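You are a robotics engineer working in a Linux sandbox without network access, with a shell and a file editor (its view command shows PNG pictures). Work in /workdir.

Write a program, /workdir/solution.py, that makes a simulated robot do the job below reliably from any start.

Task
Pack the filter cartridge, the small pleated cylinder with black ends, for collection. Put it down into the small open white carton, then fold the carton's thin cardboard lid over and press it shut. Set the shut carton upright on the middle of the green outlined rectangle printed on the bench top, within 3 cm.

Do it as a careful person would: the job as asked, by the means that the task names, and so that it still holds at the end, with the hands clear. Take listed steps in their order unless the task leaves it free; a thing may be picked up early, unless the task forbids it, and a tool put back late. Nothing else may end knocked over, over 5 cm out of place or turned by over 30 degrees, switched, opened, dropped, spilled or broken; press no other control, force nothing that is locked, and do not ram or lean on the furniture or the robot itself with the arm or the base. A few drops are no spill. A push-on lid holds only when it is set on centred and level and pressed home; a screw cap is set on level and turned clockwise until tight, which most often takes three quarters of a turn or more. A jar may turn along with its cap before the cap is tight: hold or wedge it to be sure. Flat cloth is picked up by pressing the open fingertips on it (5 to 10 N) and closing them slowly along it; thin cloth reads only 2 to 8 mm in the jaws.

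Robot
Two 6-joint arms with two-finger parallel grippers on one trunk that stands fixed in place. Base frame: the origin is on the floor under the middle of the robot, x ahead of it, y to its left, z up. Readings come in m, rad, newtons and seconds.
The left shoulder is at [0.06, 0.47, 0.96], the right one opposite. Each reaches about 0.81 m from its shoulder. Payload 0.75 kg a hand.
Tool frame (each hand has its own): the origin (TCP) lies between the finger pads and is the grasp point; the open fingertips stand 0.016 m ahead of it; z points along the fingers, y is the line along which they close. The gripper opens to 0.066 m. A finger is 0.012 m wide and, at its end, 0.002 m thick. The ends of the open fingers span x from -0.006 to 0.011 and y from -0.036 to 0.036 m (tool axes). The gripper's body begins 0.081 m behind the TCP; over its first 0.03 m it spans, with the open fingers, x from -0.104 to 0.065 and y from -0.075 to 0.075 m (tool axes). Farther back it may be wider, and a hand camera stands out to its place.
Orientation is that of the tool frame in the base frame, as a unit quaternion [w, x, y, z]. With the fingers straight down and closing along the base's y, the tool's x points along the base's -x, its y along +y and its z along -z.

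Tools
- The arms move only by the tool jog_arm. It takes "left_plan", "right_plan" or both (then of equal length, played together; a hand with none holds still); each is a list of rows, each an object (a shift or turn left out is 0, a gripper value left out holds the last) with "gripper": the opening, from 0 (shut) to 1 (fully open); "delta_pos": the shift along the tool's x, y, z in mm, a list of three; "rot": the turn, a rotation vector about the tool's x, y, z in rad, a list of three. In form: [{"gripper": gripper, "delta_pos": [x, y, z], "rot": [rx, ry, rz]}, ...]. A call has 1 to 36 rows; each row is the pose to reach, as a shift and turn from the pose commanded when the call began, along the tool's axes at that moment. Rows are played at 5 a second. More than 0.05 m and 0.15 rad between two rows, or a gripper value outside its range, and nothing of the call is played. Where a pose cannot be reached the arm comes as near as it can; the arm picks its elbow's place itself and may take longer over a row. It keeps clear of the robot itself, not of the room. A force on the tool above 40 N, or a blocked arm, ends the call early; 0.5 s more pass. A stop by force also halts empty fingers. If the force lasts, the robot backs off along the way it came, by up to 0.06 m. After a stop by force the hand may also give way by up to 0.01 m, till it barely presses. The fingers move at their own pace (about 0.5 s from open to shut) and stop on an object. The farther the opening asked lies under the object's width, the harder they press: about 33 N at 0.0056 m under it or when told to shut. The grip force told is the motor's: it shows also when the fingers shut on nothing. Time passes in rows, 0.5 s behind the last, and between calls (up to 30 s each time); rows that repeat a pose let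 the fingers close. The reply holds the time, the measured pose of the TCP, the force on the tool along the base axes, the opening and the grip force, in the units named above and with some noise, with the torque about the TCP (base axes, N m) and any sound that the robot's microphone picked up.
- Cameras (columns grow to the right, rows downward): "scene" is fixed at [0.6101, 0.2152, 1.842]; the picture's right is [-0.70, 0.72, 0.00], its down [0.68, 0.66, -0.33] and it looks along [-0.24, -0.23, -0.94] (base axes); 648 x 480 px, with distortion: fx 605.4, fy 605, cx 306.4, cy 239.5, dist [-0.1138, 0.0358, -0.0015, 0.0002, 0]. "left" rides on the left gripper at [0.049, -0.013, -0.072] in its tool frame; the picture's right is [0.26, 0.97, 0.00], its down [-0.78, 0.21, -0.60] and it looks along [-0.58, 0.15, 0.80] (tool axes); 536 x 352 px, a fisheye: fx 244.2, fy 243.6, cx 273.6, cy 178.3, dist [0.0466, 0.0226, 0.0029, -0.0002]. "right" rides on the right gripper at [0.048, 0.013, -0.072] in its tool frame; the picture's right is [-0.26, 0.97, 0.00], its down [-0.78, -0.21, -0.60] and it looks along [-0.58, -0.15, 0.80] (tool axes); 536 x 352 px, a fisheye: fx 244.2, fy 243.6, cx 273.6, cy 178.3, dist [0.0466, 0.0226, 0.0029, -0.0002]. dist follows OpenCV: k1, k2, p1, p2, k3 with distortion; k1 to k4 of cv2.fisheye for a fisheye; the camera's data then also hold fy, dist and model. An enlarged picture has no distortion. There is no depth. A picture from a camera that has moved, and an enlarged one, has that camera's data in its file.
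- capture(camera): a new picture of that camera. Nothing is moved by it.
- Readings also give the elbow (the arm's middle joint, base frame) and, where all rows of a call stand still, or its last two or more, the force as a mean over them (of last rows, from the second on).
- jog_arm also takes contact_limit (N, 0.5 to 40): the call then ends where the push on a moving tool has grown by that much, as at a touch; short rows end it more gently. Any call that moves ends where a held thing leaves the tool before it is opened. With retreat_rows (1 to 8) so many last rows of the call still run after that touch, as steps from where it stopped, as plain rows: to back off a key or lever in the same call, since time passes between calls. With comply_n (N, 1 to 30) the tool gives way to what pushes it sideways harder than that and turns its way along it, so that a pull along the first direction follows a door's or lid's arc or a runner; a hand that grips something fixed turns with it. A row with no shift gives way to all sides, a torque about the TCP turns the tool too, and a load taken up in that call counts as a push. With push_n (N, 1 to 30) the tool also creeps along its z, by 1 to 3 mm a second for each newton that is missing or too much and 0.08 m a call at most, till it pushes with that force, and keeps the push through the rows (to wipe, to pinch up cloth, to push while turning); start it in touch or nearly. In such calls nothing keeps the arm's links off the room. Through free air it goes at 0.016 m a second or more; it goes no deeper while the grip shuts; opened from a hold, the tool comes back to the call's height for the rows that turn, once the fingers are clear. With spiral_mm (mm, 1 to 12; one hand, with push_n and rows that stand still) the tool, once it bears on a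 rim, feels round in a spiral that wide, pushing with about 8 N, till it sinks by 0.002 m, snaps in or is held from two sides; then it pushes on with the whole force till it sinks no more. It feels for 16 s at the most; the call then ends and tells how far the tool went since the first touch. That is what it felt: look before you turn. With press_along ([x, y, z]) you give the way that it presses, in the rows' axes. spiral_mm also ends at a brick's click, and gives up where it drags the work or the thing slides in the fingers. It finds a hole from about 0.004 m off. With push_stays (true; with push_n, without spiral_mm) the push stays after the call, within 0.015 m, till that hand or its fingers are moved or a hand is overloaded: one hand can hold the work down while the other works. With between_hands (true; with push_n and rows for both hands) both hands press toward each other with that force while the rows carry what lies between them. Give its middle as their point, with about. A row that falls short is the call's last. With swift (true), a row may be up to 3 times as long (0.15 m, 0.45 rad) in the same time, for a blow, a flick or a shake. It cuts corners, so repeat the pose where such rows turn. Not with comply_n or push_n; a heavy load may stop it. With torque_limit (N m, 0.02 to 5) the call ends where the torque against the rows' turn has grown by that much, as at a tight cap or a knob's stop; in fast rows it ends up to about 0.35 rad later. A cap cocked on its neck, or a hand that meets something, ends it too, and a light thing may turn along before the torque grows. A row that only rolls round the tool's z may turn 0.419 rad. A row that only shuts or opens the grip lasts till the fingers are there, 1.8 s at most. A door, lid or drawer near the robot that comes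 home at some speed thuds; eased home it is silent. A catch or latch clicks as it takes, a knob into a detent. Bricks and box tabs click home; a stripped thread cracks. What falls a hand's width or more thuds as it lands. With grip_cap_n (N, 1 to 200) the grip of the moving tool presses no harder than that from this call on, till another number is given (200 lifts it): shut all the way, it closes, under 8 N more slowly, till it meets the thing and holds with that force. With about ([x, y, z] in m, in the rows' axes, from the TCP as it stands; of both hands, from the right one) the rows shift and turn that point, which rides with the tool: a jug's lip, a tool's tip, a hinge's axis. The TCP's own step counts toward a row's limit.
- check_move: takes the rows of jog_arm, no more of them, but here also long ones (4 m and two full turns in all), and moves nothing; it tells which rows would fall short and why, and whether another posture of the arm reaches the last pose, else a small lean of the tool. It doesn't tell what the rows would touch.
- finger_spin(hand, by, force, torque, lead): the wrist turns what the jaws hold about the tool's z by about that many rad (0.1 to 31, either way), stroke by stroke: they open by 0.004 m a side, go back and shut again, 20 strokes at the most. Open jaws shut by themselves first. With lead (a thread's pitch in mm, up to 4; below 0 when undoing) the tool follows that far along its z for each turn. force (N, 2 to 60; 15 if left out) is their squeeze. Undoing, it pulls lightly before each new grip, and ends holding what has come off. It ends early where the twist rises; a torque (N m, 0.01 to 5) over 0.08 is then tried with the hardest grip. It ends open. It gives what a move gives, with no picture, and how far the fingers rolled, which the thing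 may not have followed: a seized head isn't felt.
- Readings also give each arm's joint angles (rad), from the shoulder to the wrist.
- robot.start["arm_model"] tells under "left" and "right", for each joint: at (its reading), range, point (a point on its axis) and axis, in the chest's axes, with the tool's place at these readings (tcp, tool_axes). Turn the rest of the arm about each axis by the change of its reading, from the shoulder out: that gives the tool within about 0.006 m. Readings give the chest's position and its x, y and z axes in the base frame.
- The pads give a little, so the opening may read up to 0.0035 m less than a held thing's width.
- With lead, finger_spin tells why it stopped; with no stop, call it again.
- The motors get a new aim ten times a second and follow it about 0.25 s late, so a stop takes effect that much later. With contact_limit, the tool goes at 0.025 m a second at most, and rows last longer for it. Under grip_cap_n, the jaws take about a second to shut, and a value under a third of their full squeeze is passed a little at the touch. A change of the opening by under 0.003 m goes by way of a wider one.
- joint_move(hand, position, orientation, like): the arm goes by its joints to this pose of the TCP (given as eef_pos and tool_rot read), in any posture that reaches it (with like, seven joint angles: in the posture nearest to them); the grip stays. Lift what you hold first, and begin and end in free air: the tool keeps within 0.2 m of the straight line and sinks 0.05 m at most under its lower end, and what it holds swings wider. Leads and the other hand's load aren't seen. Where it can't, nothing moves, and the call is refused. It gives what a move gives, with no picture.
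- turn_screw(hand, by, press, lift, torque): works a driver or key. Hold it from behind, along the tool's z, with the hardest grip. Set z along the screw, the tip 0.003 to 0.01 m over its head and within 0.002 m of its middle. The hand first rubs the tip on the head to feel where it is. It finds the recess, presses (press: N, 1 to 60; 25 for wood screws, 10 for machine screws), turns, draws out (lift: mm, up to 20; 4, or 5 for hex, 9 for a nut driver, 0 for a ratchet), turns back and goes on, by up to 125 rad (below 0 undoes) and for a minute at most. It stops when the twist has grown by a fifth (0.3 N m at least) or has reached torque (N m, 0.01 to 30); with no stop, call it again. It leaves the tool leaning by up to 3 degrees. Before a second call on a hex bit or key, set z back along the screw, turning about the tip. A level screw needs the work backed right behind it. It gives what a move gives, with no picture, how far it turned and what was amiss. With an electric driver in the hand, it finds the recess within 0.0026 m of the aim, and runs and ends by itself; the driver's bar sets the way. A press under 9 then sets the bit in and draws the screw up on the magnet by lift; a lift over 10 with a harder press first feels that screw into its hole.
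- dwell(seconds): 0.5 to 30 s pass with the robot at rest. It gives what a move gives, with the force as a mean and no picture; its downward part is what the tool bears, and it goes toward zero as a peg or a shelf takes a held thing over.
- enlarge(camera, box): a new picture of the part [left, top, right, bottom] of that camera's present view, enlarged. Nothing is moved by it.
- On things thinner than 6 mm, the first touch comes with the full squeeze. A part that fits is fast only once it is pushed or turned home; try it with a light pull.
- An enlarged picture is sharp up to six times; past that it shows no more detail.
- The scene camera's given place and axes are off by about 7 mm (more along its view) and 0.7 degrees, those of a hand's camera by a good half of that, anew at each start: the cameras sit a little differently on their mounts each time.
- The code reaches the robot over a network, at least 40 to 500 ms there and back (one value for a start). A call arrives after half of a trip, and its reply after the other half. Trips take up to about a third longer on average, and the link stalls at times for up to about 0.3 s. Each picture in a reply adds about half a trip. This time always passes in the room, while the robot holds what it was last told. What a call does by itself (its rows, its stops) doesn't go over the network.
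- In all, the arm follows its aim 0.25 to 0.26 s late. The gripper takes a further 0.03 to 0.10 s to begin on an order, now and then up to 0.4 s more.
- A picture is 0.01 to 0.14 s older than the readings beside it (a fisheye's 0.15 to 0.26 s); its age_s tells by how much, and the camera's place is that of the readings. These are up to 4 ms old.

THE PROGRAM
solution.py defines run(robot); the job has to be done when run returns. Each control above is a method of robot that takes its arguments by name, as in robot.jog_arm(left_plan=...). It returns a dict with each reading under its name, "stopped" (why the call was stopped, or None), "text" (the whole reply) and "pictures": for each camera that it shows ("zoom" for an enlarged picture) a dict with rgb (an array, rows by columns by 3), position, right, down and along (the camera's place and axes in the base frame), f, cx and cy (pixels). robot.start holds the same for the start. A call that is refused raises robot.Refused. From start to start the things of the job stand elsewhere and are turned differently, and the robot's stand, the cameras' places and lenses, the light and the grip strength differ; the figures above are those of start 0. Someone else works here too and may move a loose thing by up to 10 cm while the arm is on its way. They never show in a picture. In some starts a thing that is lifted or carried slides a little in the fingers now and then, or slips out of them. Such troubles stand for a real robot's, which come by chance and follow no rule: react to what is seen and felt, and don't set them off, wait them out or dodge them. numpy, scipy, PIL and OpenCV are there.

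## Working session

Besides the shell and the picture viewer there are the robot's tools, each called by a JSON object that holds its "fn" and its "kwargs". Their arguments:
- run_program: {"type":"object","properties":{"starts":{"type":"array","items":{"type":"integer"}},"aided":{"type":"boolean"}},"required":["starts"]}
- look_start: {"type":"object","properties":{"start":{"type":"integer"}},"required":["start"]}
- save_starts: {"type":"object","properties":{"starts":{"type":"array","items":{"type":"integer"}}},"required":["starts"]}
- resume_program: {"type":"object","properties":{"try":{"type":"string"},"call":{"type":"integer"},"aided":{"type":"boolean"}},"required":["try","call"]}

Start 0 reads:
t: 0.0
left_eef_pos: [0.2556, 0.1378, 1.1524]
left_tool_rot: [-0.002, -0.001, 1.0, 0.004]
left_contact_force: [0.1, 0.7, 0.6]
left_ft_torque: [0.01, 0.0, 0.02]
left_opening: 0.0661
left_finger_force: 0.1
left_joint angles: [1.04, 0.159, 0.0, 1.052, 0.0, 1.939, 1.04]
left_elbow: [0.1139, 0.378, 1.2472]
right_eef_pos: [0.275, -0.0928, 1.1513]
right_tool_rot: [-0.003, -0.001, 1.0, -0.005]
right_contact_force: [0.8, 0.7, 1.1]
right_ft_torque: [-0.02, 0.0, -0.02]
right_opening: 0.0661
right_finger_force: 0.0
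right_joint angles: [1.052, 0.393, 0.0, 0.707, 0.002, 2.056, 1.051]
right_elbow: [0.144, -0.3231, 1.2149]
chest position: [-0.0, -0.0001, 0.96]
chest axes: [[1.0, 0.0, 0.0], [0.0, 1.0, 0.0], [0.0, 0.0, 1.0]]
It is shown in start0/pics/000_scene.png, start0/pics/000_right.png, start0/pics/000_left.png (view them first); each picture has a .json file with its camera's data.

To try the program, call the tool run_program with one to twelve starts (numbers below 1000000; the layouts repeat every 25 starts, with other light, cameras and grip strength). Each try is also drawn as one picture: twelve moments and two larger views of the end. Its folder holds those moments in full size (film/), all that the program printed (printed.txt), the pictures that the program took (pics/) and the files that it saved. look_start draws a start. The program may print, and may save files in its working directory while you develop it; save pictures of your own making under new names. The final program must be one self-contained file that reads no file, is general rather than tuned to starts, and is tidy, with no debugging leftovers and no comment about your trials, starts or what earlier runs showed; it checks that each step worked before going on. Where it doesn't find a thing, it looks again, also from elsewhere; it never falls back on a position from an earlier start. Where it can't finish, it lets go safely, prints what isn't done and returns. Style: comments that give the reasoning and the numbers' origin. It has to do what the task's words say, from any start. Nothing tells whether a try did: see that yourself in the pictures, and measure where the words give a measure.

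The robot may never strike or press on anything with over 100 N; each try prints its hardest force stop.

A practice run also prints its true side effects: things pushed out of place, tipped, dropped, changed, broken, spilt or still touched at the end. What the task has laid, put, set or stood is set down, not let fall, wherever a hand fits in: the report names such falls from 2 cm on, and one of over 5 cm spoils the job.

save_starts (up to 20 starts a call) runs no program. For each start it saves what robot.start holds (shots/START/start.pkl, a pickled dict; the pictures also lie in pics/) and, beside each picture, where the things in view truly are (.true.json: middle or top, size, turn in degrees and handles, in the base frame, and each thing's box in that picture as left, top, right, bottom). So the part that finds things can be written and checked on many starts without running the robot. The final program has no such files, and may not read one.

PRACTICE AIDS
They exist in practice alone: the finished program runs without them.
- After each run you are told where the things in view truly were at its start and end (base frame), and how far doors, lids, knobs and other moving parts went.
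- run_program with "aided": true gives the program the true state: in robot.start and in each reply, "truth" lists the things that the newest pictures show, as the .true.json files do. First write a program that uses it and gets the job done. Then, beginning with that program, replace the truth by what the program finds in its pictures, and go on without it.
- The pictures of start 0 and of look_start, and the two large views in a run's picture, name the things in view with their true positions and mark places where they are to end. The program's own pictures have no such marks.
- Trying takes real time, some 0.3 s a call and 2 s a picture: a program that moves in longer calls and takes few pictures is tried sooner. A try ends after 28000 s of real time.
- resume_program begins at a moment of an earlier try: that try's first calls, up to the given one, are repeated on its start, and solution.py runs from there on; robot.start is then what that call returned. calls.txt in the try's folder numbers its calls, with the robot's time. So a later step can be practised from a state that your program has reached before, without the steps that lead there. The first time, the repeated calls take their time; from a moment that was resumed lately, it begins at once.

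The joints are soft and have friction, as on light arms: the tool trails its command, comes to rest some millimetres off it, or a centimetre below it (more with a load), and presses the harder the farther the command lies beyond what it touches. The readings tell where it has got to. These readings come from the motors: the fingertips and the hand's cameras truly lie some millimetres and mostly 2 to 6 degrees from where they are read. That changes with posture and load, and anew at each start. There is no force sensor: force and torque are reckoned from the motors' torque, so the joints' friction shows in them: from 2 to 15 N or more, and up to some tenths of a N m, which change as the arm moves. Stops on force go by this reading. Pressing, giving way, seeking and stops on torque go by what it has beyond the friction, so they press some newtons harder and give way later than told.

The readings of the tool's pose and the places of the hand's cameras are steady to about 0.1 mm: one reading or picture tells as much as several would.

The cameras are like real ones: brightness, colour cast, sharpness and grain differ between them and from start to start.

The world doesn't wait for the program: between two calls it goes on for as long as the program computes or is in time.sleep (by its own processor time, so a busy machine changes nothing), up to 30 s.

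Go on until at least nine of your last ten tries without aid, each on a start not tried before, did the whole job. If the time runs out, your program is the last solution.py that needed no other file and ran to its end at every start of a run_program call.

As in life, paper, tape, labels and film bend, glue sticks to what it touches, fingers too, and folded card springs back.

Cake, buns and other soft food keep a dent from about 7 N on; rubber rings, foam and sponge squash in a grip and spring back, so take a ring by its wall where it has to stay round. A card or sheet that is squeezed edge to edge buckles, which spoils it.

```bash
cd /workdir; ls -laR . | head -50; cat start0/pics/*.json; nproc; free -g; python -V; pip list 2>/dev/null
```

```text
.:
total 16
drwxr-xr-x  4 agent agent 4096 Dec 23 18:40 .
drwxr-xr-x 22 root  root  4096 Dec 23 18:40 ..
drwxr-xr-x  2 agent agent 4096 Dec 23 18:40 pics
drwxr-xr-x  3 agent agent 4096 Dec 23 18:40 start0

./pics:
total 8
drwxr-xr-x 2 agent agent 4096 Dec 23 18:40 .
drwxr-xr-x 4 agent agent 4096 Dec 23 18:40 ..

./start0:
total 12
drwxr-xr-x 3 agent agent 4096 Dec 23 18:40 .
drwxr-xr-x 4 agent agent 4096 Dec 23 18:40 ..
drwxr-xr-x 2 agent agent 4096 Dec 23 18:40 pics

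./start0/pics:
total 936
drwxr-xr-x 2 agent agent   4096 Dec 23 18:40 .
drwxr-xr-x 3 agent agent   4096 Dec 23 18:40 ..
-rw-r--r-- 1 agent agent    274 Jan  1  1970 000_left.json
-rw-r--r-- 1 agent agent 293942 Jan  1  1970 000_left.png
-rw-r--r-- 1 agent agent    276 Jan  1  1970 000_right.json
-rw-r--r-- 1 agent agent 253122 Jan  1  1970 000_right.png
-rw-r--r-- 1 agent agent    276 Jan  1  1970 000_scene.json
-rw-r--r-- 1 agent agent 385916 Jan  1  1970 000_scene.png
{"position": [0.2066, 0.1232, 1.2229], "right": [-0.2566, 0.9665, 0.0094], "down": [0.7779, 0.2008, 0.5954], "along": [0.5736, 0.1601, -0.8034], "f": 244.2, "cx": 273.6, "cy": 178.3, "fy": 243.6, "dist": [0.0466, 0.0226, 0.0029, -0.0002], "model": "fisheye", "age_s": 0.176}{"position": [0.2276, -0.0788, 1.2234], "right": [0.2546, 0.967, -0.0123], "down": [0.7807, -0.1979, 0.5927], "along": [0.5708, -0.1604, -0.8053], "f": 244.2, "cx": 273.6, "cy": 178.3, "fy": 243.6, "dist": [0.0466, 0.0226, 0.0029, -0.0002], "model": "fisheye", "age_s": 0.177}{"position": [0.6101, 0.2152, 1.842], "right": [-0.6955, 0.7185, 0.0], "down": [0.6774, 0.6557, -0.3335], "along": [-0.2396, -0.2319, -0.9428], "f": 605.4, "cx": 306.4, "cy": 239.5, "fy": 605.0, "dist": [-0.1138, 0.0358, -0.0015, 0.0002, 0], "model": "radial", "age_s": 0.101}2
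               total        used        free      shared  buff/cache   available
Mem:               3           0           3           0           0           3
Swap:              0           0           0
Python 3.13.15
```

View /workdir/start0/pics/000_scene.png

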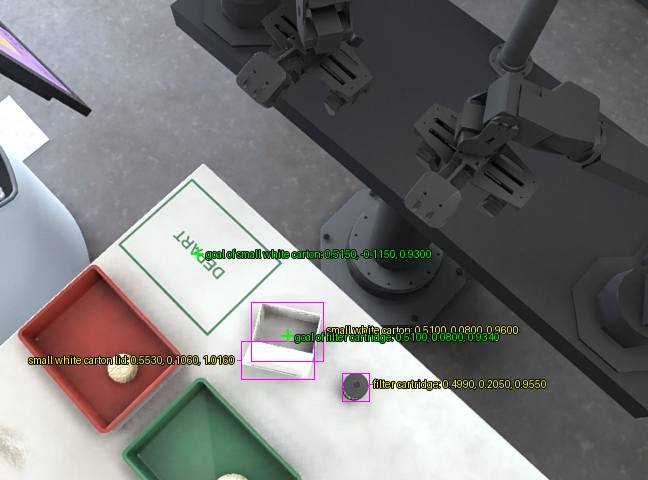

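View /workdir/start0/pics/000_right.png

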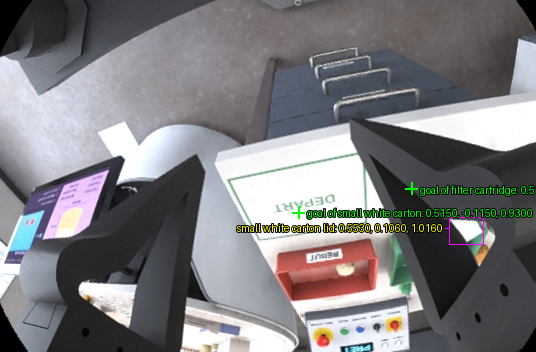

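View /workdir/start0/pics/000_left.png

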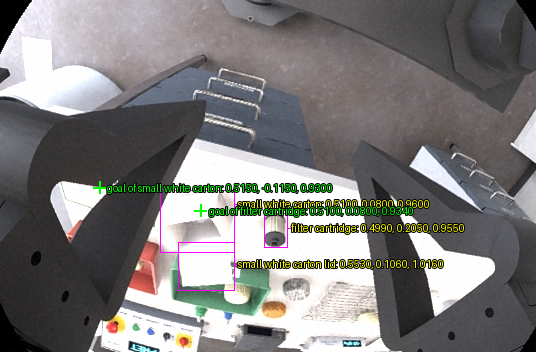

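{"fn": "save_starts", "kwargs": {"starts": [0,1,2,3,4,5,6,7,8,9,10,11,12,13,14,15,16,17,18,19]}}

```text
shots/0: start.pkl, pics/000_scene.true.json, pics/000_right.true.json, pics/000_left.true.json
shots/1: start.pkl, pics/000_scene.true.json, pics/000_right.true.json, pics/000_left.true.json
shots/2: start.pkl, pics/000_scene.true.json, pics/000_right.true.json, pics/000_left.true.json
shots/3: start.pkl, pics/000_scene.true.json, pics/000_right.true.json, pics/000_left.true.json
shots/4: start.pkl, pics/000_scene.true.json, pics/000_right.true.json, pics/000_left.true.json
shots/5: start.pkl, pics/000_scene.true.json, pics/000_right.true.json, pics/000_left.true.json
shots/6: start.pkl, pics/000_scene.true.json, pics/000_right.true.json, pics/000_left.true.json
shots/7: start.pkl, pics/000_scene.true.json, pics/000_right.true.json, pics/000_left.true.json
shots/8: start.pkl, pics/000_scene.true.json, pics/000_right.true.json, pics/000_left.true.json
shots/9: start.pkl, pics/000_scene.true.json, pics/000_right.true.json, pics/000_left.true.json
shots/10: start.pkl, pics/000_scene.true.json, pics/000_right.true.json, pics/000_left.true.json
shots/11: start.pkl, pics/000_scene.true.json, pics/000_right.true.json, pics/000_left.true.json
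shots/12: start.pkl, pics/000_scene.true.json, pics/000_right.true.json, pics/000_left.true.json
shots/13: start.pkl, pics/000_scene.true.json, pics/000_right.true.json, pics/000_left.true.json
shots/14: start.pkl, pics/000_scene.true.json, pics/000_right.true.json, pics/000_left.true.json
shots/15: start.pkl, pics/000_scene.true.json, pics/000_right.true.json, pics/000_left.true.json
shots/16: start.pkl, pics/000_scene.true.json, pics/000_right.true.json, pics/000_left.true.json
shots/17: start.pkl, pics/000_scene.true.json, pics/000_right.true.json, pics/000_left.true.json
shots/18: start.pkl, pics/000_scene.true.json, pics/000_right.true.json, pics/000_left.true.json
shots/19: start.pkl, pics/000_scene.true.json, pics/000_right.true.json, pics/000_left.true.json
```

{"fn": "save_starts", "kwargs": {"starts": [20,21,22,23,24,25,26,27,28,29,30,31,32,33,34,35,36,37,38,39]}}

```text
shots/20: start.pkl, pics/000_scene.true.json, pics/000_right.true.json, pics/000_left.true.json
shots/21: start.pkl, pics/000_scene.true.json, pics/000_right.true.json, pics/000_left.true.json
shots/22: start.pkl, pics/000_scene.true.json, pics/000_right.true.json, pics/000_left.true.json
shots/23: start.pkl, pics/000_scene.true.json, pics/000_right.true.json, pics/000_left.true.json
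shots/24: start.pkl, pics/000_scene.true.json, pics/000_right.true.json, pics/000_left.true.json
shots/25: start.pkl, pics/000_scene.true.json, pics/000_right.true.json, pics/000_left.true.json
shots/26: start.pkl, pics/000_scene.true.json, pics/000_right.true.json, pics/000_left.true.json
shots/27: start.pkl, pics/000_scene.true.json, pics/000_right.true.json, pics/000_left.true.json
shots/28: start.pkl, pics/000_scene.true.json, pics/000_right.true.json, pics/000_left.true.json
shots/29: start.pkl, pics/000_scene.true.json, pics/000_right.true.json, pics/000_left.true.json
shots/30: start.pkl, pics/000_scene.true.json, pics/000_right.true.json, pics/000_left.true.json
shots/31: start.pkl, pics/000_scene.true.json, pics/000_right.true.json, pics/000_left.true.json
shots/32: start.pkl, pics/000_scene.true.json, pics/000_right.true.json, pics/000_left.true.json
shots/33: start.pkl, pics/000_scene.true.json, pics/000_right.true.json, pics/000_left.true.json
shots/34: start.pkl, pics/000_scene.true.json, pics/000_right.true.json, pics/000_left.true.json
shots/35: start.pkl, pics/000_scene.true.json, pics/000_right.true.json, pics/000_left.true.json
shots/36: start.pkl, pics/000_scene.true.json, pics/000_right.true.json, pics/000_left.true.json
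shots/37: start.pkl, pics/000_scene.true.json, pics/000_right.true.json, pics/000_left.true.json
shots/38: start.pkl, pics/000_scene.true.json, pics/000_right.true.json, pics/000_left.true.json
shots/39: start.pkl, pics/000_scene.true.json, pics/000_right.true.json, pics/000_left.true.json
```

```bash
cd /workdir; ls shots/0 shots/0/pics; cat shots/0/pics/000_scene.true.json; python -c "
import pickle,pprint
d=pickle.load(open('shots/0/start.pkl','rb'))
for k,v in d.items():
    if k!='pictures': print(k, repr(v))
for k,v in d['pictures'].items(): print(k,{a:(b if a!='rgb' else b.shape) for a,b in v.items()})
"; python -c "import numpy,scipy,cv2,PIL;print(numpy.__version__,scipy.__version__,cv2.__version__,PIL.__version__)"; python -c "import matplotlib"
```

```text
shots/0:
pics
start.pkl

shots/0/pics:
000_left.json
000_left.png
000_left.true.json
000_right.json
000_right.png
000_right.true.json
000_scene.json
000_scene.png
000_scene.true.json
{"time_s": 0.0, "things": [{"name": "filter cartridge", "centre": [0.499, 0.205, 0.955], "size": [0.036, 0.036, 0.051], "yaw": 3.0, "tilt": 0, "foot_top_z": [0.93, 0.981], "box": [342, 373, 369, 401]}, {"name": "small white carton", "top": [0.51, 0.08, 0.934], "size": [0.08, 0.05], "yaw": -58.0}, {"name": "small white carton lid", "centre": [0.553, 0.106, 1.016], "handles": [[0.568, 0.116, 1.037]], "moves": "turns", "axis": [-0.52, 0.85, 0.0], "pivot": [0.536, 0.096, 0.992], "now": 130.0, "shut_open": [0.0, 150.0], "box": [241, 341, 314, 379]}, {"name": "small white carton", "centre": [0.51, 0.08, 0.96], "size": [0.09, 0.06, 0.061], "yaw": -58.0, "tilt": 0, "foot_top_z": [0.93, 0.991], "box": [251, 302, 323, 361]}, {"name": "green pick-up mark", "top": [0.515, -0.115, 0.93], "size": [0.22, 0.17], "yaw": -90.0}]}stopped None
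text 't: 0.0\nleft_eef_pos: [0.2556, 0.1378, 1.1524]\nleft_tool_rot: [-0.002, -0.001, 1.0, 0.004]\nleft_contact_force: [0.1, 0.7, 0.6]\nleft_ft_torque: [0.01, 0.0, 0.02]\nleft_opening: 0.0661\nleft_finger_force: 0.1\nleft_joint angles: [1.04, 0.159, 0.0, 1.052, 0.0, 1.939, 1.04]\nleft_elbow: [0.1139, 0.378, 1.2472]\nright_eef_pos: [0.275, -0.0928, 1.1513]\nright_tool_rot: [-0.003, -0.001, 1.0, -0.005]\nright_contact_force: [0.8, 0.7, 1.1]\nright_ft_torque: [-0.02, 0.0, -0.02]\nright_opening: 0.0661\nright_finger_force: 0.0\nright_joint angles: [1.052, 0.393, 0.0, 0.707, 0.002, 2.056, 1.051]\nright_elbow: [0.144, -0.3231, 1.2149]\nchest position: [-0.0, -0.0001, 0.96]\nchest axes: [[1.0, 0.0, 0.0], [0.0, 1.0, 0.0], [0.0, 0.0, 1.0]]'
t 0.0
left_eef_pos [0.2556, 0.1378, 1.1524]
left_tool_rot [-0.002, -0.001, 1.0, 0.004]
left_contact_force [0.1, 0.7, 0.6]
left_ft_torque [0.01, 0.0, 0.02]
left_opening 0.0661
left_finger_force 0.1
left_joint angles [1.04, 0.159, 0.0, 1.052, 0.0, 1.939, 1.04]
left_elbow [0.1139, 0.378, 1.2472]
right_eef_pos [0.275, -0.0928, 1.1513]
right_tool_rot [-0.003, -0.001, 1.0, -0.005]
right_contact_force [0.8, 0.7, 1.1]
right_ft_torque [-0.02, 0.0, -0.02]
right_opening 0.0661
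right_finger_force 0.0
right_joint angles [1.052, 0.393, 0.0, 0.707, 0.002, 2.056, 1.051]
right_elbow [0.144, -0.3231, 1.2149]
chest position [-0.0, -0.0001, 0.96]
chest axes [[1.0, 0.0, 0.0], [0.0, 1.0, 0.0], [0.0, 0.0, 1.0]]
arm_model {'left': {'at': [1.03987, 0.15882, 0.0, 1.05313, -0.00087, 1.93889, 1.03987], 'range': [[-3.05433, 3.05433], [-1.81514, 1.22173], [0.0, 0.0], [0.03491, 3.10669], [-3.05433, 3.05433], [-1.8326, 2.19911], [-3.05433, 3.05433]], 'point': [[0.06, 0.47, -0.048], [0.06, 0.47, 0.0], [0.06, 0.47, 0.0], [0.1138, 0.3784, 0.2868], [0.2086, 0.2169, 0.357], [0.256, 0.1361, 0.3922], [0.2556, 0.137, 0.2874]], 'axis': [[0.0, 0.0, -1.0], [0.8623, 0.5063, 0.0], [0.0, 0.0, 0.0], [0.8623, 0.5063, 0.0], [-0.4741, 0.8074, -0.3512], [0.8622, 0.5066, 0.0008], [0.004, -0.0084, 1.0]], 'slides': [False, False, False, False, False, False, False], 'tcp': [0.2553, 0.1378, 0.1924], 'tool_axes': [[-1.0, -0.0011, 0.0032], [-0.0011, 1.0, 0.0084], [-0.0032, 0.0084, -1.0]]}, 'right': {'at': [1.05261, 0.39183, 0.0, 0.70668, 0.00105, 2.05617, 1.05051], 'range': [[-3.05433, 3.05433], [-1.81514, 1.22173], [0.0, 0.0], [0.03491, 3.10669], [-3.05433, 3.05433], [-1.8326, 2.19911], [-3.05433, 3.05433]], 'point': [[0.06, -0.47, -0.0481], [0.06, -0.47, 0.0], [0.06, -0.47, 0.0], [0.144, -0.3226, 0.2545], [0.2322, -0.1679, 0.3455], [0.2763, -0.0905, 0.391], [0.2755, -0.0917, 0.2862]], 'axis': [[0.0, 0.0, 1.0], [-0.8688, 0.4952, 0.0], [0.0, 0.0, 0.0], [-0.8688, 0.4952, 0.0], [0.441, 0.7737, 0.4548], [-0.869, 0.4948, 0.0009], [-0.0073, -0.011, -0.9999]], 'slides': [False, False, False, False, False, False, False], 'tcp': [0.2749, -0.0927, 0.1912], 'tool_axes': [[-1.0, -0.0018, 0.0066], [-0.0019, 0.9999, -0.011], [-0.0065, -0.011, -0.9999]]}}
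scene {'position': array([0.6101, 0.2152, 1.842 ]), 'right': array([-0.6955,  0.7185,  0.    ]), 'down': array([ 0.6774,  0.6557, -0.3335]), 'along': array([-0.2396, -0.2319, -0.9428]), 'f': 605.4, 'cx': 306.4, 'cy': 239.5, 'fy': 605.0, 'dist': array([-0.1138,  0.0358, -0.0015,  0.0002,  0.    ]), 'model': 'radial', 'age_s': 0.101, 'rgb': (480, 648, 3)}
right {'position': array([ 0.2276, -0.0788,  1.2234]), 'right': array([ 0.2546,  0.967 , -0.0123]), 'down': array([ 0.7807, -0.1979,  0.5927]), 'along': array([ 0.5708, -0.1604, -0.8053]), 'f': 244.2, 'cx': 273.6, 'cy': 178.3, 'fy': 243.6, 'dist': array([ 0.0466,  0.0226,  0.0029, -0.0002]), 'model': 'fisheye', 'age_s': 0.177, 'rgb': (352, 536, 3)}
left {'position': array([0.2066, 0.1232, 1.2229]), 'right': array([-0.2566,  0.9665,  0.0094]), 'down': array([0.7779, 0.2008, 0.5954]), 'along': array([ 0.5736,  0.1601, -0.8034]), 'f': 244.2, 'cx': 273.6, 'cy': 178.3, 'fy': 243.6, 'dist': array([ 0.0466,  0.0226,  0.0029, -0.0002]), 'model': 'fisheye', 'age_s': 0.176, 'rgb': (352, 536, 3)}
2.3.5 1.16.1 4.12.0 12.3.0Traceback (most recent call last):
  File "<string>", line 1, in <module>
    import matplotlib
ModuleNotFoundError: No module named 'matplotlib'
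```

```bash
cd /workdir; cat > tools_tab.py <<'E'
import json,pickle,numpy as np,cv2
for s in range(40):
    T=json.load(open(f'shots/{s}/pics/000_scene.true.json'))['things']
    d=pickle.load(open(f'shots/{s}/start.pkl','rb'))
    o=[]
    for t in T:
        if t['name']=='filter cartridge': o.append(f"cart {t['centre']} {t['size']} t{t['tilt']}")
        elif t['name']=='small white carton' and 'centre' in t: o.append(f"box {t['centre']} {t['size']} y{t['yaw']}")
        elif 'lid' in t['name']: o.append(f"lid {t['now']} ax{t['axis'][:2]} {t['shut_open']}")
        elif 'green' in t['name']: o.append(f"G {t['top']} {t['yaw']} {t['size']}")
    print(s,' | '.join(o))
ims=[pickle.load(open(f'shots/{s}/start.pkl','rb'))['pictures']['scene']['rgb'] for s in range(40)]
print([i.shape for i in ims])
for k in range(0,36,12):
    M=np.vstack([np.hstack([cv2.resize(ims[k+r*4+c],(486,360),interpolation=cv2.INTER_AREA) for c in range(4)]) for r in range(3)])
    cv2.imwrite(f'pics/m{k}.png',M[...,::-1])
E
python tools_tab.py
```

```text
0 cart [0.499, 0.205, 0.955] [0.036, 0.036, 0.051] t0 | lid 130.0 ax[-0.52, 0.85] [0.0, 150.0] | box [0.51, 0.08, 0.96] [0.09, 0.06, 0.061] y-58.0 | G [0.515, -0.115, 0.93] -90.0 [0.22, 0.17]
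1 cart [0.394, 0.149, 0.955] [0.036, 0.036, 0.051] t0 | lid 130.0 ax[-0.28, 0.96] [0.0, 150.0] | box [0.299, 0.048, 0.96] [0.09, 0.06, 0.061] y-74.0 | G [0.365, -0.165, 0.93] -90.0 [0.22, 0.17]
2 cart [0.384, 0.24, 0.955] [0.036, 0.036, 0.051] t0 | lid 130.0 ax[-0.55, 0.84] [0.0, 150.0] | box [0.429, -0.004, 0.96] [0.09, 0.06, 0.061] y-57.0 | G [0.465, -0.165, 0.93] -90.0 [0.22, 0.17]
3 cart [0.552, 0.32, 0.955] [0.036, 0.036, 0.051] t0 | lid 130.0 ax[-0.5, -0.87] [0.0, 150.0] | box [0.517, 0.084, 0.96] [0.09, 0.06, 0.061] y60.0 | G [0.415, -0.015, 0.93] -90.0 [0.22, 0.17]
4 cart [0.402, 0.164, 0.955] [0.036, 0.036, 0.051] t0 | lid 130.0 ax[0.1, 0.99] [0.0, 150.0] | box [0.307, 0.028, 0.96] [0.09, 0.06, 0.061] y-96.0 | G [0.365, -0.215, 0.93] -90.0 [0.22, 0.17]
5 cart [0.352, 0.31, 0.955] [0.036, 0.036, 0.051] t0 | lid 130.0 ax[-0.86, 0.51] [0.0, 150.0] | box [0.339, 0.14, 0.96] [0.09, 0.06, 0.061] y-30.0 | G [0.415, -0.115, 0.93] -90.0 [0.22, 0.17]
6 cart [0.406, 0.199, 0.955] [0.036, 0.036, 0.051] t0 | lid 130.0 ax[0.97, 0.23] [0.0, 150.0] | box [0.354, 0.11, 0.96] [0.09, 0.06, 0.061] y-167.0 | G [0.365, -0.165, 0.93] -90.0 [0.22, 0.17]
7 cart [0.363, 0.228, 0.955] [0.036, 0.036, 0.051] t0 | lid 130.0 ax[-0.91, 0.41] [0.0, 150.0] | box [0.38, 0.12, 0.96] [0.09, 0.06, 0.061] y-24.0 | G [0.365, -0.165, 0.93] -90.0 [0.22, 0.17]
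8 cart [0.27, 0.057, 0.955] [0.036, 0.036, 0.051] t0 | lid 130.0 ax[-0.01, -1.0] [0.0, 150.0] | box [0.414, 0.127, 0.96] [0.09, 0.06, 0.061] y89.0 | G [0.365, -0.165, 0.93] -90.0 [0.22, 0.17]
9 cart [0.397, 0.177, 0.955] [0.036, 0.036, 0.051] t0 | lid 130.0 ax[0.35, 0.94] [0.0, 150.0] | box [0.366, -0.058, 0.96] [0.09, 0.06, 0.061] y-111.0 | G [0.415, -0.215, 0.93] -90.0 [0.22, 0.17]
10 cart [0.454, 0.163, 0.955] [0.036, 0.036, 0.051] t0 | lid 130.0 ax[-0.46, -0.89] [0.0, 150.0] | box [0.449, -0.057, 0.96] [0.09, 0.06, 0.061] y62.0 | G [0.515, -0.215, 0.93] -90.0 [0.22, 0.17]
11 cart [0.306, 0.243, 0.955] [0.036, 0.036, 0.051] t0 | lid 130.0 ax[-0.02, -1.0] [0.0, 150.0] | box [0.454, 0.153, 0.96] [0.09, 0.06, 0.061] y89.0 | G [0.365, -0.165, 0.93] -90.0 [0.22, 0.17]
12 cart [0.332, 0.166, 0.955] [0.036, 0.036, 0.051] t0 | lid 130.0 ax[-1.0, 0.06] [0.0, 150.0] | box [0.49, 0.188, 0.96] [0.09, 0.06, 0.061] y-3.0 | G [0.415, -0.115, 0.93] -90.0 [0.22, 0.17]
13 cart [0.458, 0.145, 0.955] [0.036, 0.036, 0.051] t0 | lid 130.0 ax[-0.92, 0.38] [0.0, 150.0] | box [0.416, 0.055, 0.96] [0.09, 0.06, 0.061] y-22.0 | G [0.465, -0.165, 0.93] -90.0 [0.22, 0.17]
14 cart [0.32, 0.217, 0.955] [0.036, 0.036, 0.051] t0 | lid 130.0 ax[0.14, -0.99] [0.0, 150.0] | box [0.355, -0.026, 0.96] [0.09, 0.06, 0.061] y98.0 | G [0.365, -0.215, 0.93] -90.0 [0.22, 0.17]
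15 cart [0.357, 0.262, 0.955] [0.036, 0.036, 0.051] t0 | lid 130.0 ax[0.47, 0.88] [0.0, 150.0] | box [0.452, -0.002, 0.96] [0.09, 0.06, 0.061] y-118.0 | G [0.365, -0.065, 0.93] -90.0 [0.22, 0.17]
16 cart [0.397, 0.133, 0.955] [0.036, 0.036, 0.051] t0 | lid 130.0 ax[0.99, 0.16] [0.0, 150.0] | box [0.466, 0.034, 0.96] [0.09, 0.06, 0.061] y-171.0 | G [0.415, -0.115, 0.93] -90.0 [0.22, 0.17]
17 cart [0.328, 0.209, 0.955] [0.036, 0.036, 0.051] t0 | lid 130.0 ax[0.39, 0.92] [0.0, 150.0] | box [0.419, 0.134, 0.96] [0.09, 0.06, 0.061] y-113.0 | G [0.365, -0.165, 0.93] -90.0 [0.22, 0.17]
18 cart [0.295, 0.178, 0.955] [0.036, 0.036, 0.051] t0 | lid 130.0 ax[-0.15, -0.99] [0.0, 150.0] | box [0.322, -0.065, 0.96] [0.09, 0.06, 0.061] y81.0 | G [0.365, -0.265, 0.93] -90.0 [0.22, 0.17]
19 cart [0.347, 0.213, 0.955] [0.036, 0.036, 0.051] t0 | lid 130.0 ax[-0.95, 0.31] [0.0, 150.0] | box [0.454, 0.11, 0.96] [0.09, 0.06, 0.061] y-18.0 | G [0.415, -0.215, 0.93] -90.0 [0.22, 0.17]
20 cart [0.398, 0.122, 0.955] [0.036, 0.036, 0.051] t0 | lid 130.0 ax[0.64, 0.77] [0.0, 150.0] | box [0.48, -0.01, 0.96] [0.09, 0.06, 0.061] y-130.0 | G [0.465, -0.165, 0.93] -90.0 [0.22, 0.17]
21 cart [0.28, 0.019, 0.955] [0.036, 0.036, 0.051] t0 | lid 130.0 ax[0.48, -0.88] [0.0, 150.0] | box [0.418, 0.078, 0.96] [0.09, 0.06, 0.061] y119.0 | G [0.365, -0.165, 0.93] -90.0 [0.22, 0.17]
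22 cart [0.332, 0.224, 0.955] [0.036, 0.036, 0.051] t0 | lid 130.0 ax[0.7, 0.71] [0.0, 150.0] | box [0.383, -0.048, 0.96] [0.09, 0.06, 0.061] y-135.0 | G [0.415, -0.115, 0.93] -90.0 [0.22, 0.17]
23 cart [0.325, 0.148, 0.955] [0.036, 0.036, 0.051] t0 | lid 130.0 ax[-1.0, 0.09] [0.0, 150.0] | box [0.296, 0.075, 0.96] [0.09, 0.06, 0.061] y-5.0 | G [0.365, -0.165, 0.93] -90.0 [0.22, 0.17]
24 cart [0.341, 0.195, 0.955] [0.036, 0.036, 0.051] t0 | lid 130.0 ax[1.0, 0.09] [0.0, 150.0] | box [0.351, -0.015, 0.96] [0.09, 0.06, 0.061] y-175.0 | G [0.415, -0.115, 0.93] -90.0 [0.22, 0.17]
25 cart [0.499, 0.205, 0.955] [0.036, 0.036, 0.051] t0 | lid 130.0 ax[-0.52, 0.85] [0.0, 150.0] | box [0.51, 0.08, 0.96] [0.09, 0.06, 0.061] y-58.0 | G [0.515, -0.115, 0.93] -90.0 [0.22, 0.17]
26 cart [0.394, 0.149, 0.955] [0.036, 0.036, 0.051] t0 | lid 130.0 ax[-0.28, 0.96] [0.0, 150.0] | box [0.299, 0.048, 0.96] [0.09, 0.06, 0.061] y-74.0 | G [0.365, -0.165, 0.93] -90.0 [0.22, 0.17]
27 cart [0.384, 0.24, 0.955] [0.036, 0.036, 0.051] t0 | lid 130.0 ax[-0.55, 0.84] [0.0, 150.0] | box [0.429, -0.004, 0.96] [0.09, 0.06, 0.061] y-57.0 | G [0.465, -0.165, 0.93] -90.0 [0.22, 0.17]
28 cart [0.552, 0.32, 0.955] [0.036, 0.036, 0.051] t0 | lid 130.0 ax[-0.5, -0.87] [0.0, 150.0] | box [0.517, 0.084, 0.96] [0.09, 0.06, 0.061] y60.0 | G [0.415, -0.015, 0.93] -90.0 [0.22, 0.17]
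29 cart [0.402, 0.164, 0.955] [0.036, 0.036, 0.051] t0 | lid 130.0 ax[0.1, 0.99] [0.0, 150.0] | box [0.307, 0.028, 0.96] [0.09, 0.06, 0.061] y-96.0 | G [0.365, -0.215, 0.93] -90.0 [0.22, 0.17]
30 cart [0.352, 0.31, 0.955] [0.036, 0.036, 0.051] t0 | lid 130.0 ax[-0.86, 0.51] [0.0, 150.0] | box [0.339, 0.14, 0.96] [0.09, 0.06, 0.061] y-30.0 | G [0.415, -0.115, 0.93] -90.0 [0.22, 0.17]
31 cart [0.406, 0.199, 0.955] [0.036, 0.036, 0.051] t0 | lid 130.0 ax[0.97, 0.23] [0.0, 150.0] | box [0.354, 0.11, 0.96] [0.09, 0.06, 0.061] y-167.0 | G [0.365, -0.165, 0.93] -90.0 [0.22, 0.17]
32 cart [0.363, 0.228, 0.955] [0.036, 0.036, 0.051] t0 | lid 130.0 ax[-0.91, 0.41] [0.0, 150.0] | box [0.38, 0.12, 0.96] [0.09, 0.06, 0.061] y-24.0 | G [0.365, -0.165, 0.93] -90.0 [0.22, 0.17]
33 cart [0.27, 0.057, 0.955] [0.036, 0.036, 0.051] t0 | lid 130.0 ax[-0.01, -1.0] [0.0, 150.0] | box [0.414, 0.127, 0.96] [0.09, 0.06, 0.061] y89.0 | G [0.365, -0.165, 0.93] -90.0 [0.22, 0.17]
34 cart [0.397, 0.177, 0.955] [0.036, 0.036, 0.051] t0 | lid 130.0 ax[0.35, 0.94] [0.0, 150.0] | box [0.366, -0.058, 0.96] [0.09, 0.06, 0.061] y-111.0 | G [0.415, -0.215, 0.93] -90.0 [0.22, 0.17]
35 cart [0.454, 0.163, 0.955] [0.036, 0.036, 0.051] t0 | lid 130.0 ax[-0.46, -0.89] [0.0, 150.0] | box [0.449, -0.057, 0.96] [0.09, 0.06, 0.061] y62.0 | G [0.515, -0.215, 0.93] -90.0 [0.22, 0.17]
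36 cart [0.306, 0.243, 0.955] [0.036, 0.036, 0.051] t0 | lid 130.0 ax[-0.02, -1.0] [0.0, 150.0] | box [0.454, 0.153, 0.96] [0.09, 0.06, 0.061] y89.0 | G [0.365, -0.165, 0.93] -90.0 [0.22, 0.17]
37 cart [0.332, 0.166, 0.955] [0.036, 0.036, 0.051] t0 | lid 130.0 ax[-1.0, 0.06] [0.0, 150.0] | box [0.49, 0.188, 0.96] [0.09, 0.06, 0.061] y-3.0 | G [0.415, -0.115, 0.93] -90.0 [0.22, 0.17]
38 cart [0.458, 0.145, 0.955] [0.036, 0.036, 0.051] t0 | lid 130.0 ax[-0.92, 0.38] [0.0, 150.0] | box [0.416, 0.055, 0.96] [0.09, 0.06, 0.061] y-22.0 | G [0.465, -0.165, 0.93] -90.0 [0.22, 0.17]
39 cart [0.32, 0.217, 0.955] [0.036, 0.036, 0.051] t0 | lid 130.0 ax[0.14, -0.99] [0.0, 150.0] | box [0.355, -0.026, 0.96] [0.09, 0.06, 0.061] y98.0 | G [0.365, -0.215, 0.93] -90.0 [0.22, 0.17]
[(480, 648, 3), (480, 648, 3), (480, 648, 3), (480, 648, 3), (480, 648, 3), (480, 648, 3), (480, 648, 3), (480, 648, 3), (480, 648, 3), (480, 648, 3), (480, 648, 3), (480, 648, 3), (480, 648, 3), (480, 648, 3), (480, 648, 3), (480, 648, 3), (480, 648, 3), (480, 648, 3), (480, 648, 3), (480, 648, 3), (480, 648, 3), (480, 648, 3), (480, 648, 3), (480, 648, 3), (480, 648, 3), (480, 648, 3), (480, 648, 3), (480, 648, 3), (480, 648, 3), (480, 648, 3), (480, 648, 3), (480, 648, 3), (480, 648, 3), (480, 648, 3), (480, 648, 3), (480, 648, 3), (480, 648, 3), (480, 648, 3), (480, 648, 3), (480, 648, 3)]
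```

View /workdir/pics/m0.png

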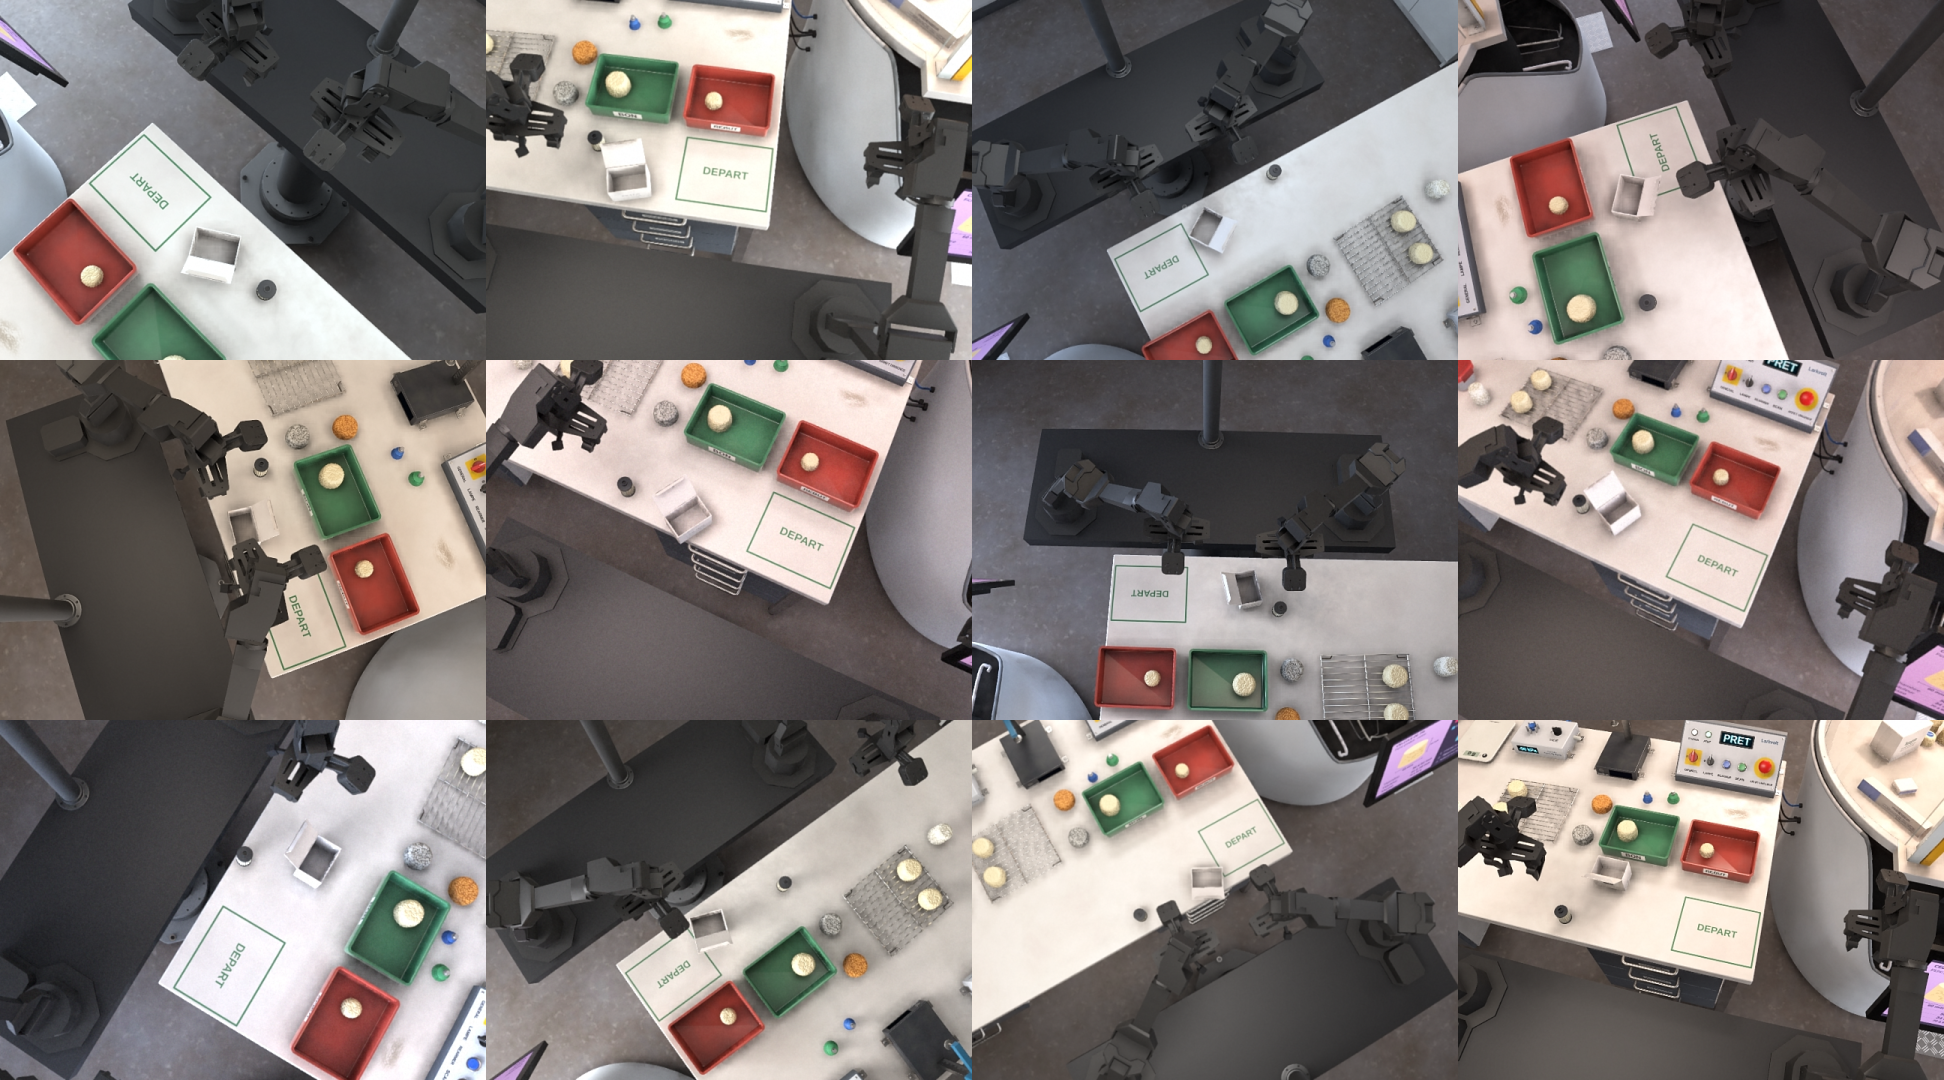

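View /workdir/pics/m12.png

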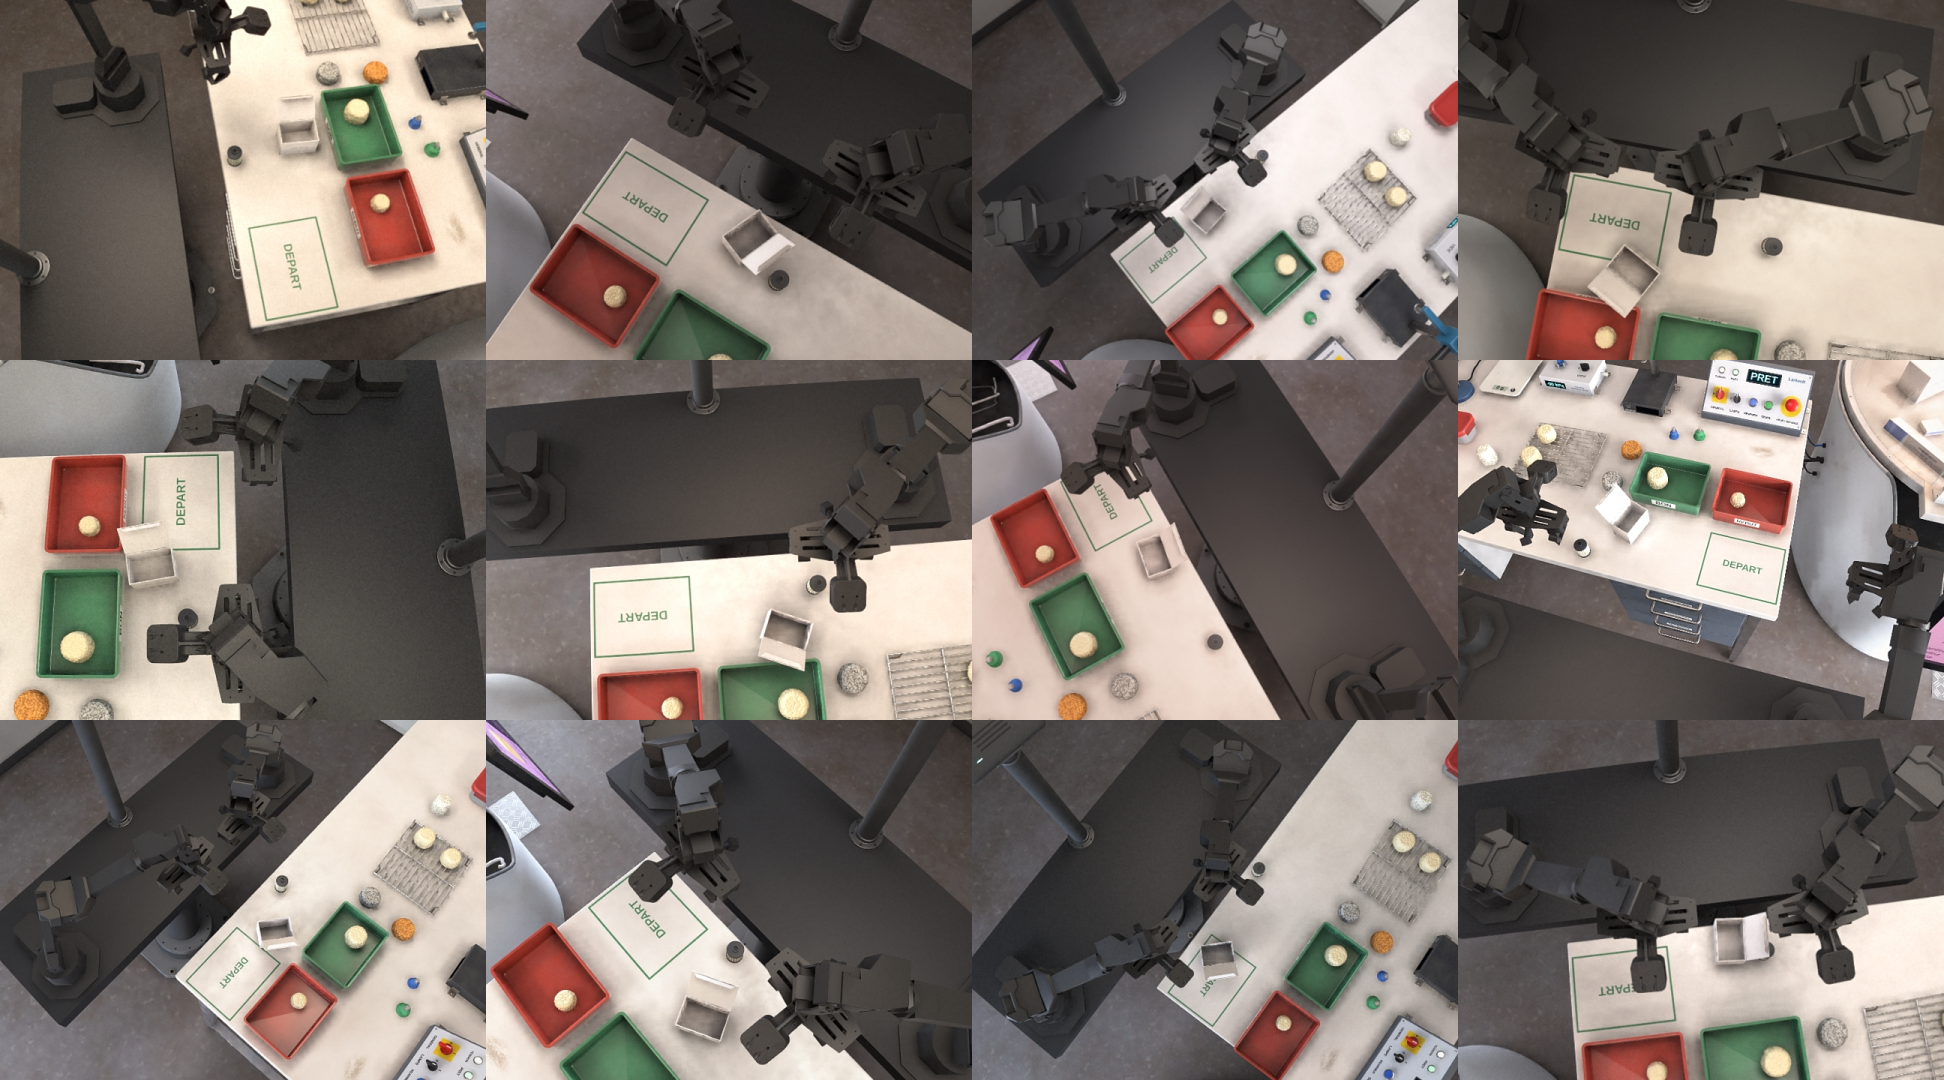

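```bash
cd /workdir; cat > solution.py <<'E'
import numpy as np
from scipy.spatial.transform import Rotation as Rot
def q2R(q): return Rot.from_quat([q[1],q[2],q[3],q[0]]).as_matrix()
def R2q(R):
    x,y,z,w=Rot.from_matrix(R).as_quat(); return [float(w),float(x),float(y),float(z)]
def down(yaw,tilt=0):
    return Rot.from_euler('z',yaw,degrees=True).as_matrix()@Rot.from_euler('y',tilt,degrees=True).as_matrix()@np.diag([-1.,1,-1])
def run(robot):
    print(robot.start.get('truth'))
    r=robot.enlarge(camera='scene',box=[230,285,338,393]); print(r['text']); print({k:(v if k!='rgb' else v.shape) for k,v in r['pictures']['zoom'].items()})
    r=robot.enlarge(camera='scene',box=[200,260,400,420])
    r=robot.joint_move(hand='right',position=[0.25,-0.35,1.2],orientation=R2q(down(0))); print(r['text'])
    for yaw,p,t in [(0,[0.45,0.08,1.10],0),(32,[0.46,0.05,1.07],0),(-58,[0.48,0.12,1.07],0),(0,[0.45,0.08,1.10],20),(0,[0.40,0.08,1.05],-20)]:
        try:
            r=robot.joint_move(hand='left',position=p,orientation=R2q(down(yaw,t))); print(r['text'])
        except robot.Refused as e: print('refused',e); continue
        r=robot.capture(camera='left'); print(r['text']); print({k:(v if k!='rgb' else v.shape) for k,v in r['pictures']['left'].items()})
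        r=robot.enlarge(camera='left',box=[150,80,400,330]); print({k:(v if k!='rgb' else v.shape) for k,v in r['pictures']['zoom'].items()})
    r=robot.jog_arm(left_plan=[{'delta_pos':[0,0,-20]}]); print(r['text'], r['pictures'].keys(), r.keys())
E
```

```text
(no output)
```

{"fn": "run_program", "kwargs": {"starts": [0], "aided": true}}

```text
start 0: the program ran to its end; ended at 5 s after 11 calls; force stops 0; side effects: none; picture: runs/003_start0/film.png
truly, at the start (base frame, m): filter cartridge middle [0.499, 0.205, 0.955], turned 3.0 degrees; small white carton top [0.51, 0.08, 0.934], turned -58.0 degrees; small white carton lid middle [0.553, 0.106, 1.016], turned to 130.0 degrees (shut 0.0, open 150.0); small white carton middle [0.51, 0.08, 0.96], turned -58.0 degrees; green pick-up mark top [0.515, -0.115, 0.93], turned -90.0 degrees
truly, at the end (base frame, m): filter cartridge middle [0.499, 0.205, 0.955], turned 3.0 degrees; small white carton top [0.51, 0.08, 0.934], turned -58.0 degrees; small white carton lid middle [0.553, 0.106, 1.016], turned to 130.0 degrees (shut 0.0, open 150.0); small white carton middle [0.51, 0.08, 0.96], turned -58.0 degrees; green pick-up mark top [0.515, -0.115, 0.93], turned -90.0 degrees; top right drawer middle [0.579, 0.055, 0.798], slid to 0.0 (shut 0.0, open 0.38); pass tray middle [0.719, 0.14, 0.955], turned -90.0 degrees; round dummy cheese middle [0.729, 0.185, 0.954], turned -90.0 degrees; undersized dummy cheese middle [0.719, -0.06, 0.947], turned -90.0 degrees; reject tray middle [0.719, -0.1, 0.955], turned -90.0 degrees; ash grey dummy cheese middle [0.689, 0.315, 0.947], turned -90.0 degrees; second right drawer middle [0.579, 0.055, 0.649], slid to 0.0 (shut 0.0, open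 0.38)
truly, parts that move: small white carton lid turns from 0 (shut) to 150 (open) degrees: 130 at the start, 130 to 130 on the way, 130 at the end; top right drawer slides from 0 (shut) to 380 (open) mm: 0 at the start, 0 to 0 on the way, 0 at the end; second right drawer slides from 0 (shut) to 380 (open) mm: 0 at the start, 0 to 0 on the way, 0 at the end
t: [0.166, -0.002, 0.986, 0.005]
left_contact_force: [-2.7, 1.8, 2.2]
left_ft_torque: [0.18, 0.26, 0.1]
left_opening: 0.0661
left_finger_force: 0.0
left_joint angles: [0.965, 0.426, 0.0, 1.058, -0.278, 1.477, 0.97]
left_elbow: [0.1612, 0.3241, 1.209]
right_eef_pos: [0.2535, -0.3469, 1.1956]
right_tool_rot: [-0.011, -0.001, 1.0, -0.005]
right_contact_force: [6.7, 6.5, 9.4]
right_ft_torque: [0.0, 0.15, 0.03]
right_opening: 0.0661
right_finger_force: 0.1
right_joint angles: [0.564, -0.312, 0.0, 1.429, 0.003, 2.047, 0.564]
right_elbow: [0.0301, -0.489, 1.2639]
chest position: [-0.0, -0.0001, 0.96]
chest axes: [[1.0, 0.0, 0.0], [0.0, 1.0, 0.0], [0.0, 0.0, 1.0]]
taken
{'position': array([0.3275, 0.065 , 1.0961]), 'right': array([-0.2443,  0.9668, -0.0745]), 'down': array([0.5372, 0.1989, 0.8197]), 'along': array([ 0.8073,  0.1602, -0.568 ]), 'f': 244.2, 'cx': 273.6, 'cy': 178.3, 'fy': 243.6, 'dist': array([ 0.0466,  0.0226,  0.0029, -0.0002]), 'model': 'fisheye', 'age_s': 0.184, 'rgb': (352, 536, 3)}
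{'position': array([0.3281, 0.0646, 1.096 ]), 'right': array([-0.2416,  0.9672, -0.079 ]), 'down': array([0.5344, 0.2005, 0.821 ]), 'along': array([ 0.8099,  0.1562, -0.5653]), 'f': 429.0, 'cx': 264.3, 'cy': 203.0, 'age_s': 0.164, 'rgb': (536, 536, 3)}
t: 5.0
left_eef_pos: [0.3935, 0.081, 1.0551]
left_tool_rot: [0.164, 0.0, 0.986, 0.01]
left_contact_force: [-8.5, 14.4, -8.1]
left_ft_torque: [-0.32, -0.06, -0.07]
left_opening: 0.0661
left_finger_force: 0.0
left_joint angles: [0.97, 0.428, 0.0, 1.025, -0.281, 1.518, 0.96]
left_elbow: [0.161, 0.323, 1.208]
right_eef_pos: [0.2535, -0.347, 1.1955]
right_tool_rot: [-0.011, -0.001, 1.0, -0.005]
right_contact_force: [6.2, 6.0, 7.9]
right_ft_torque: [-0.01, 0.17, 0.01]
right_opening: 0.0661
right_finger_force: 0.1
right_joint angles: [0.564, -0.314, 0.0, 1.431, 0.003, 2.047, 0.564]
right_elbow: [0.0301, -0.489, 1.2639]
left joints allow a turn about the tool's z of: [4.014, -2.094]
chest position: [-0.0, -0.0001, 0.96]
chest axes: [[1.0, 0.0, 0.0], [0.0, 1.0, 0.0], [0.0, 0.0, 1.0]] dict_keys([]) dict_keys(['stopped', 'text', 't', 'left_eef_pos', 'left_tool_rot', 'left_contact_force', 'left_ft_torque', 'left_opening', 'left_finger_force', 'left_joint angles', 'left_elbow', 'right_eef_pos', 'right_tool_rot', 'right_contact_force', 'right_ft_torque', 'right_opening', 'right_finger_force', 'right_joint angles', 'right_elbow', "left joints allow a turn about the tool's z of", 'chest position', 'chest axes', 'truth', 'pictures'])
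```

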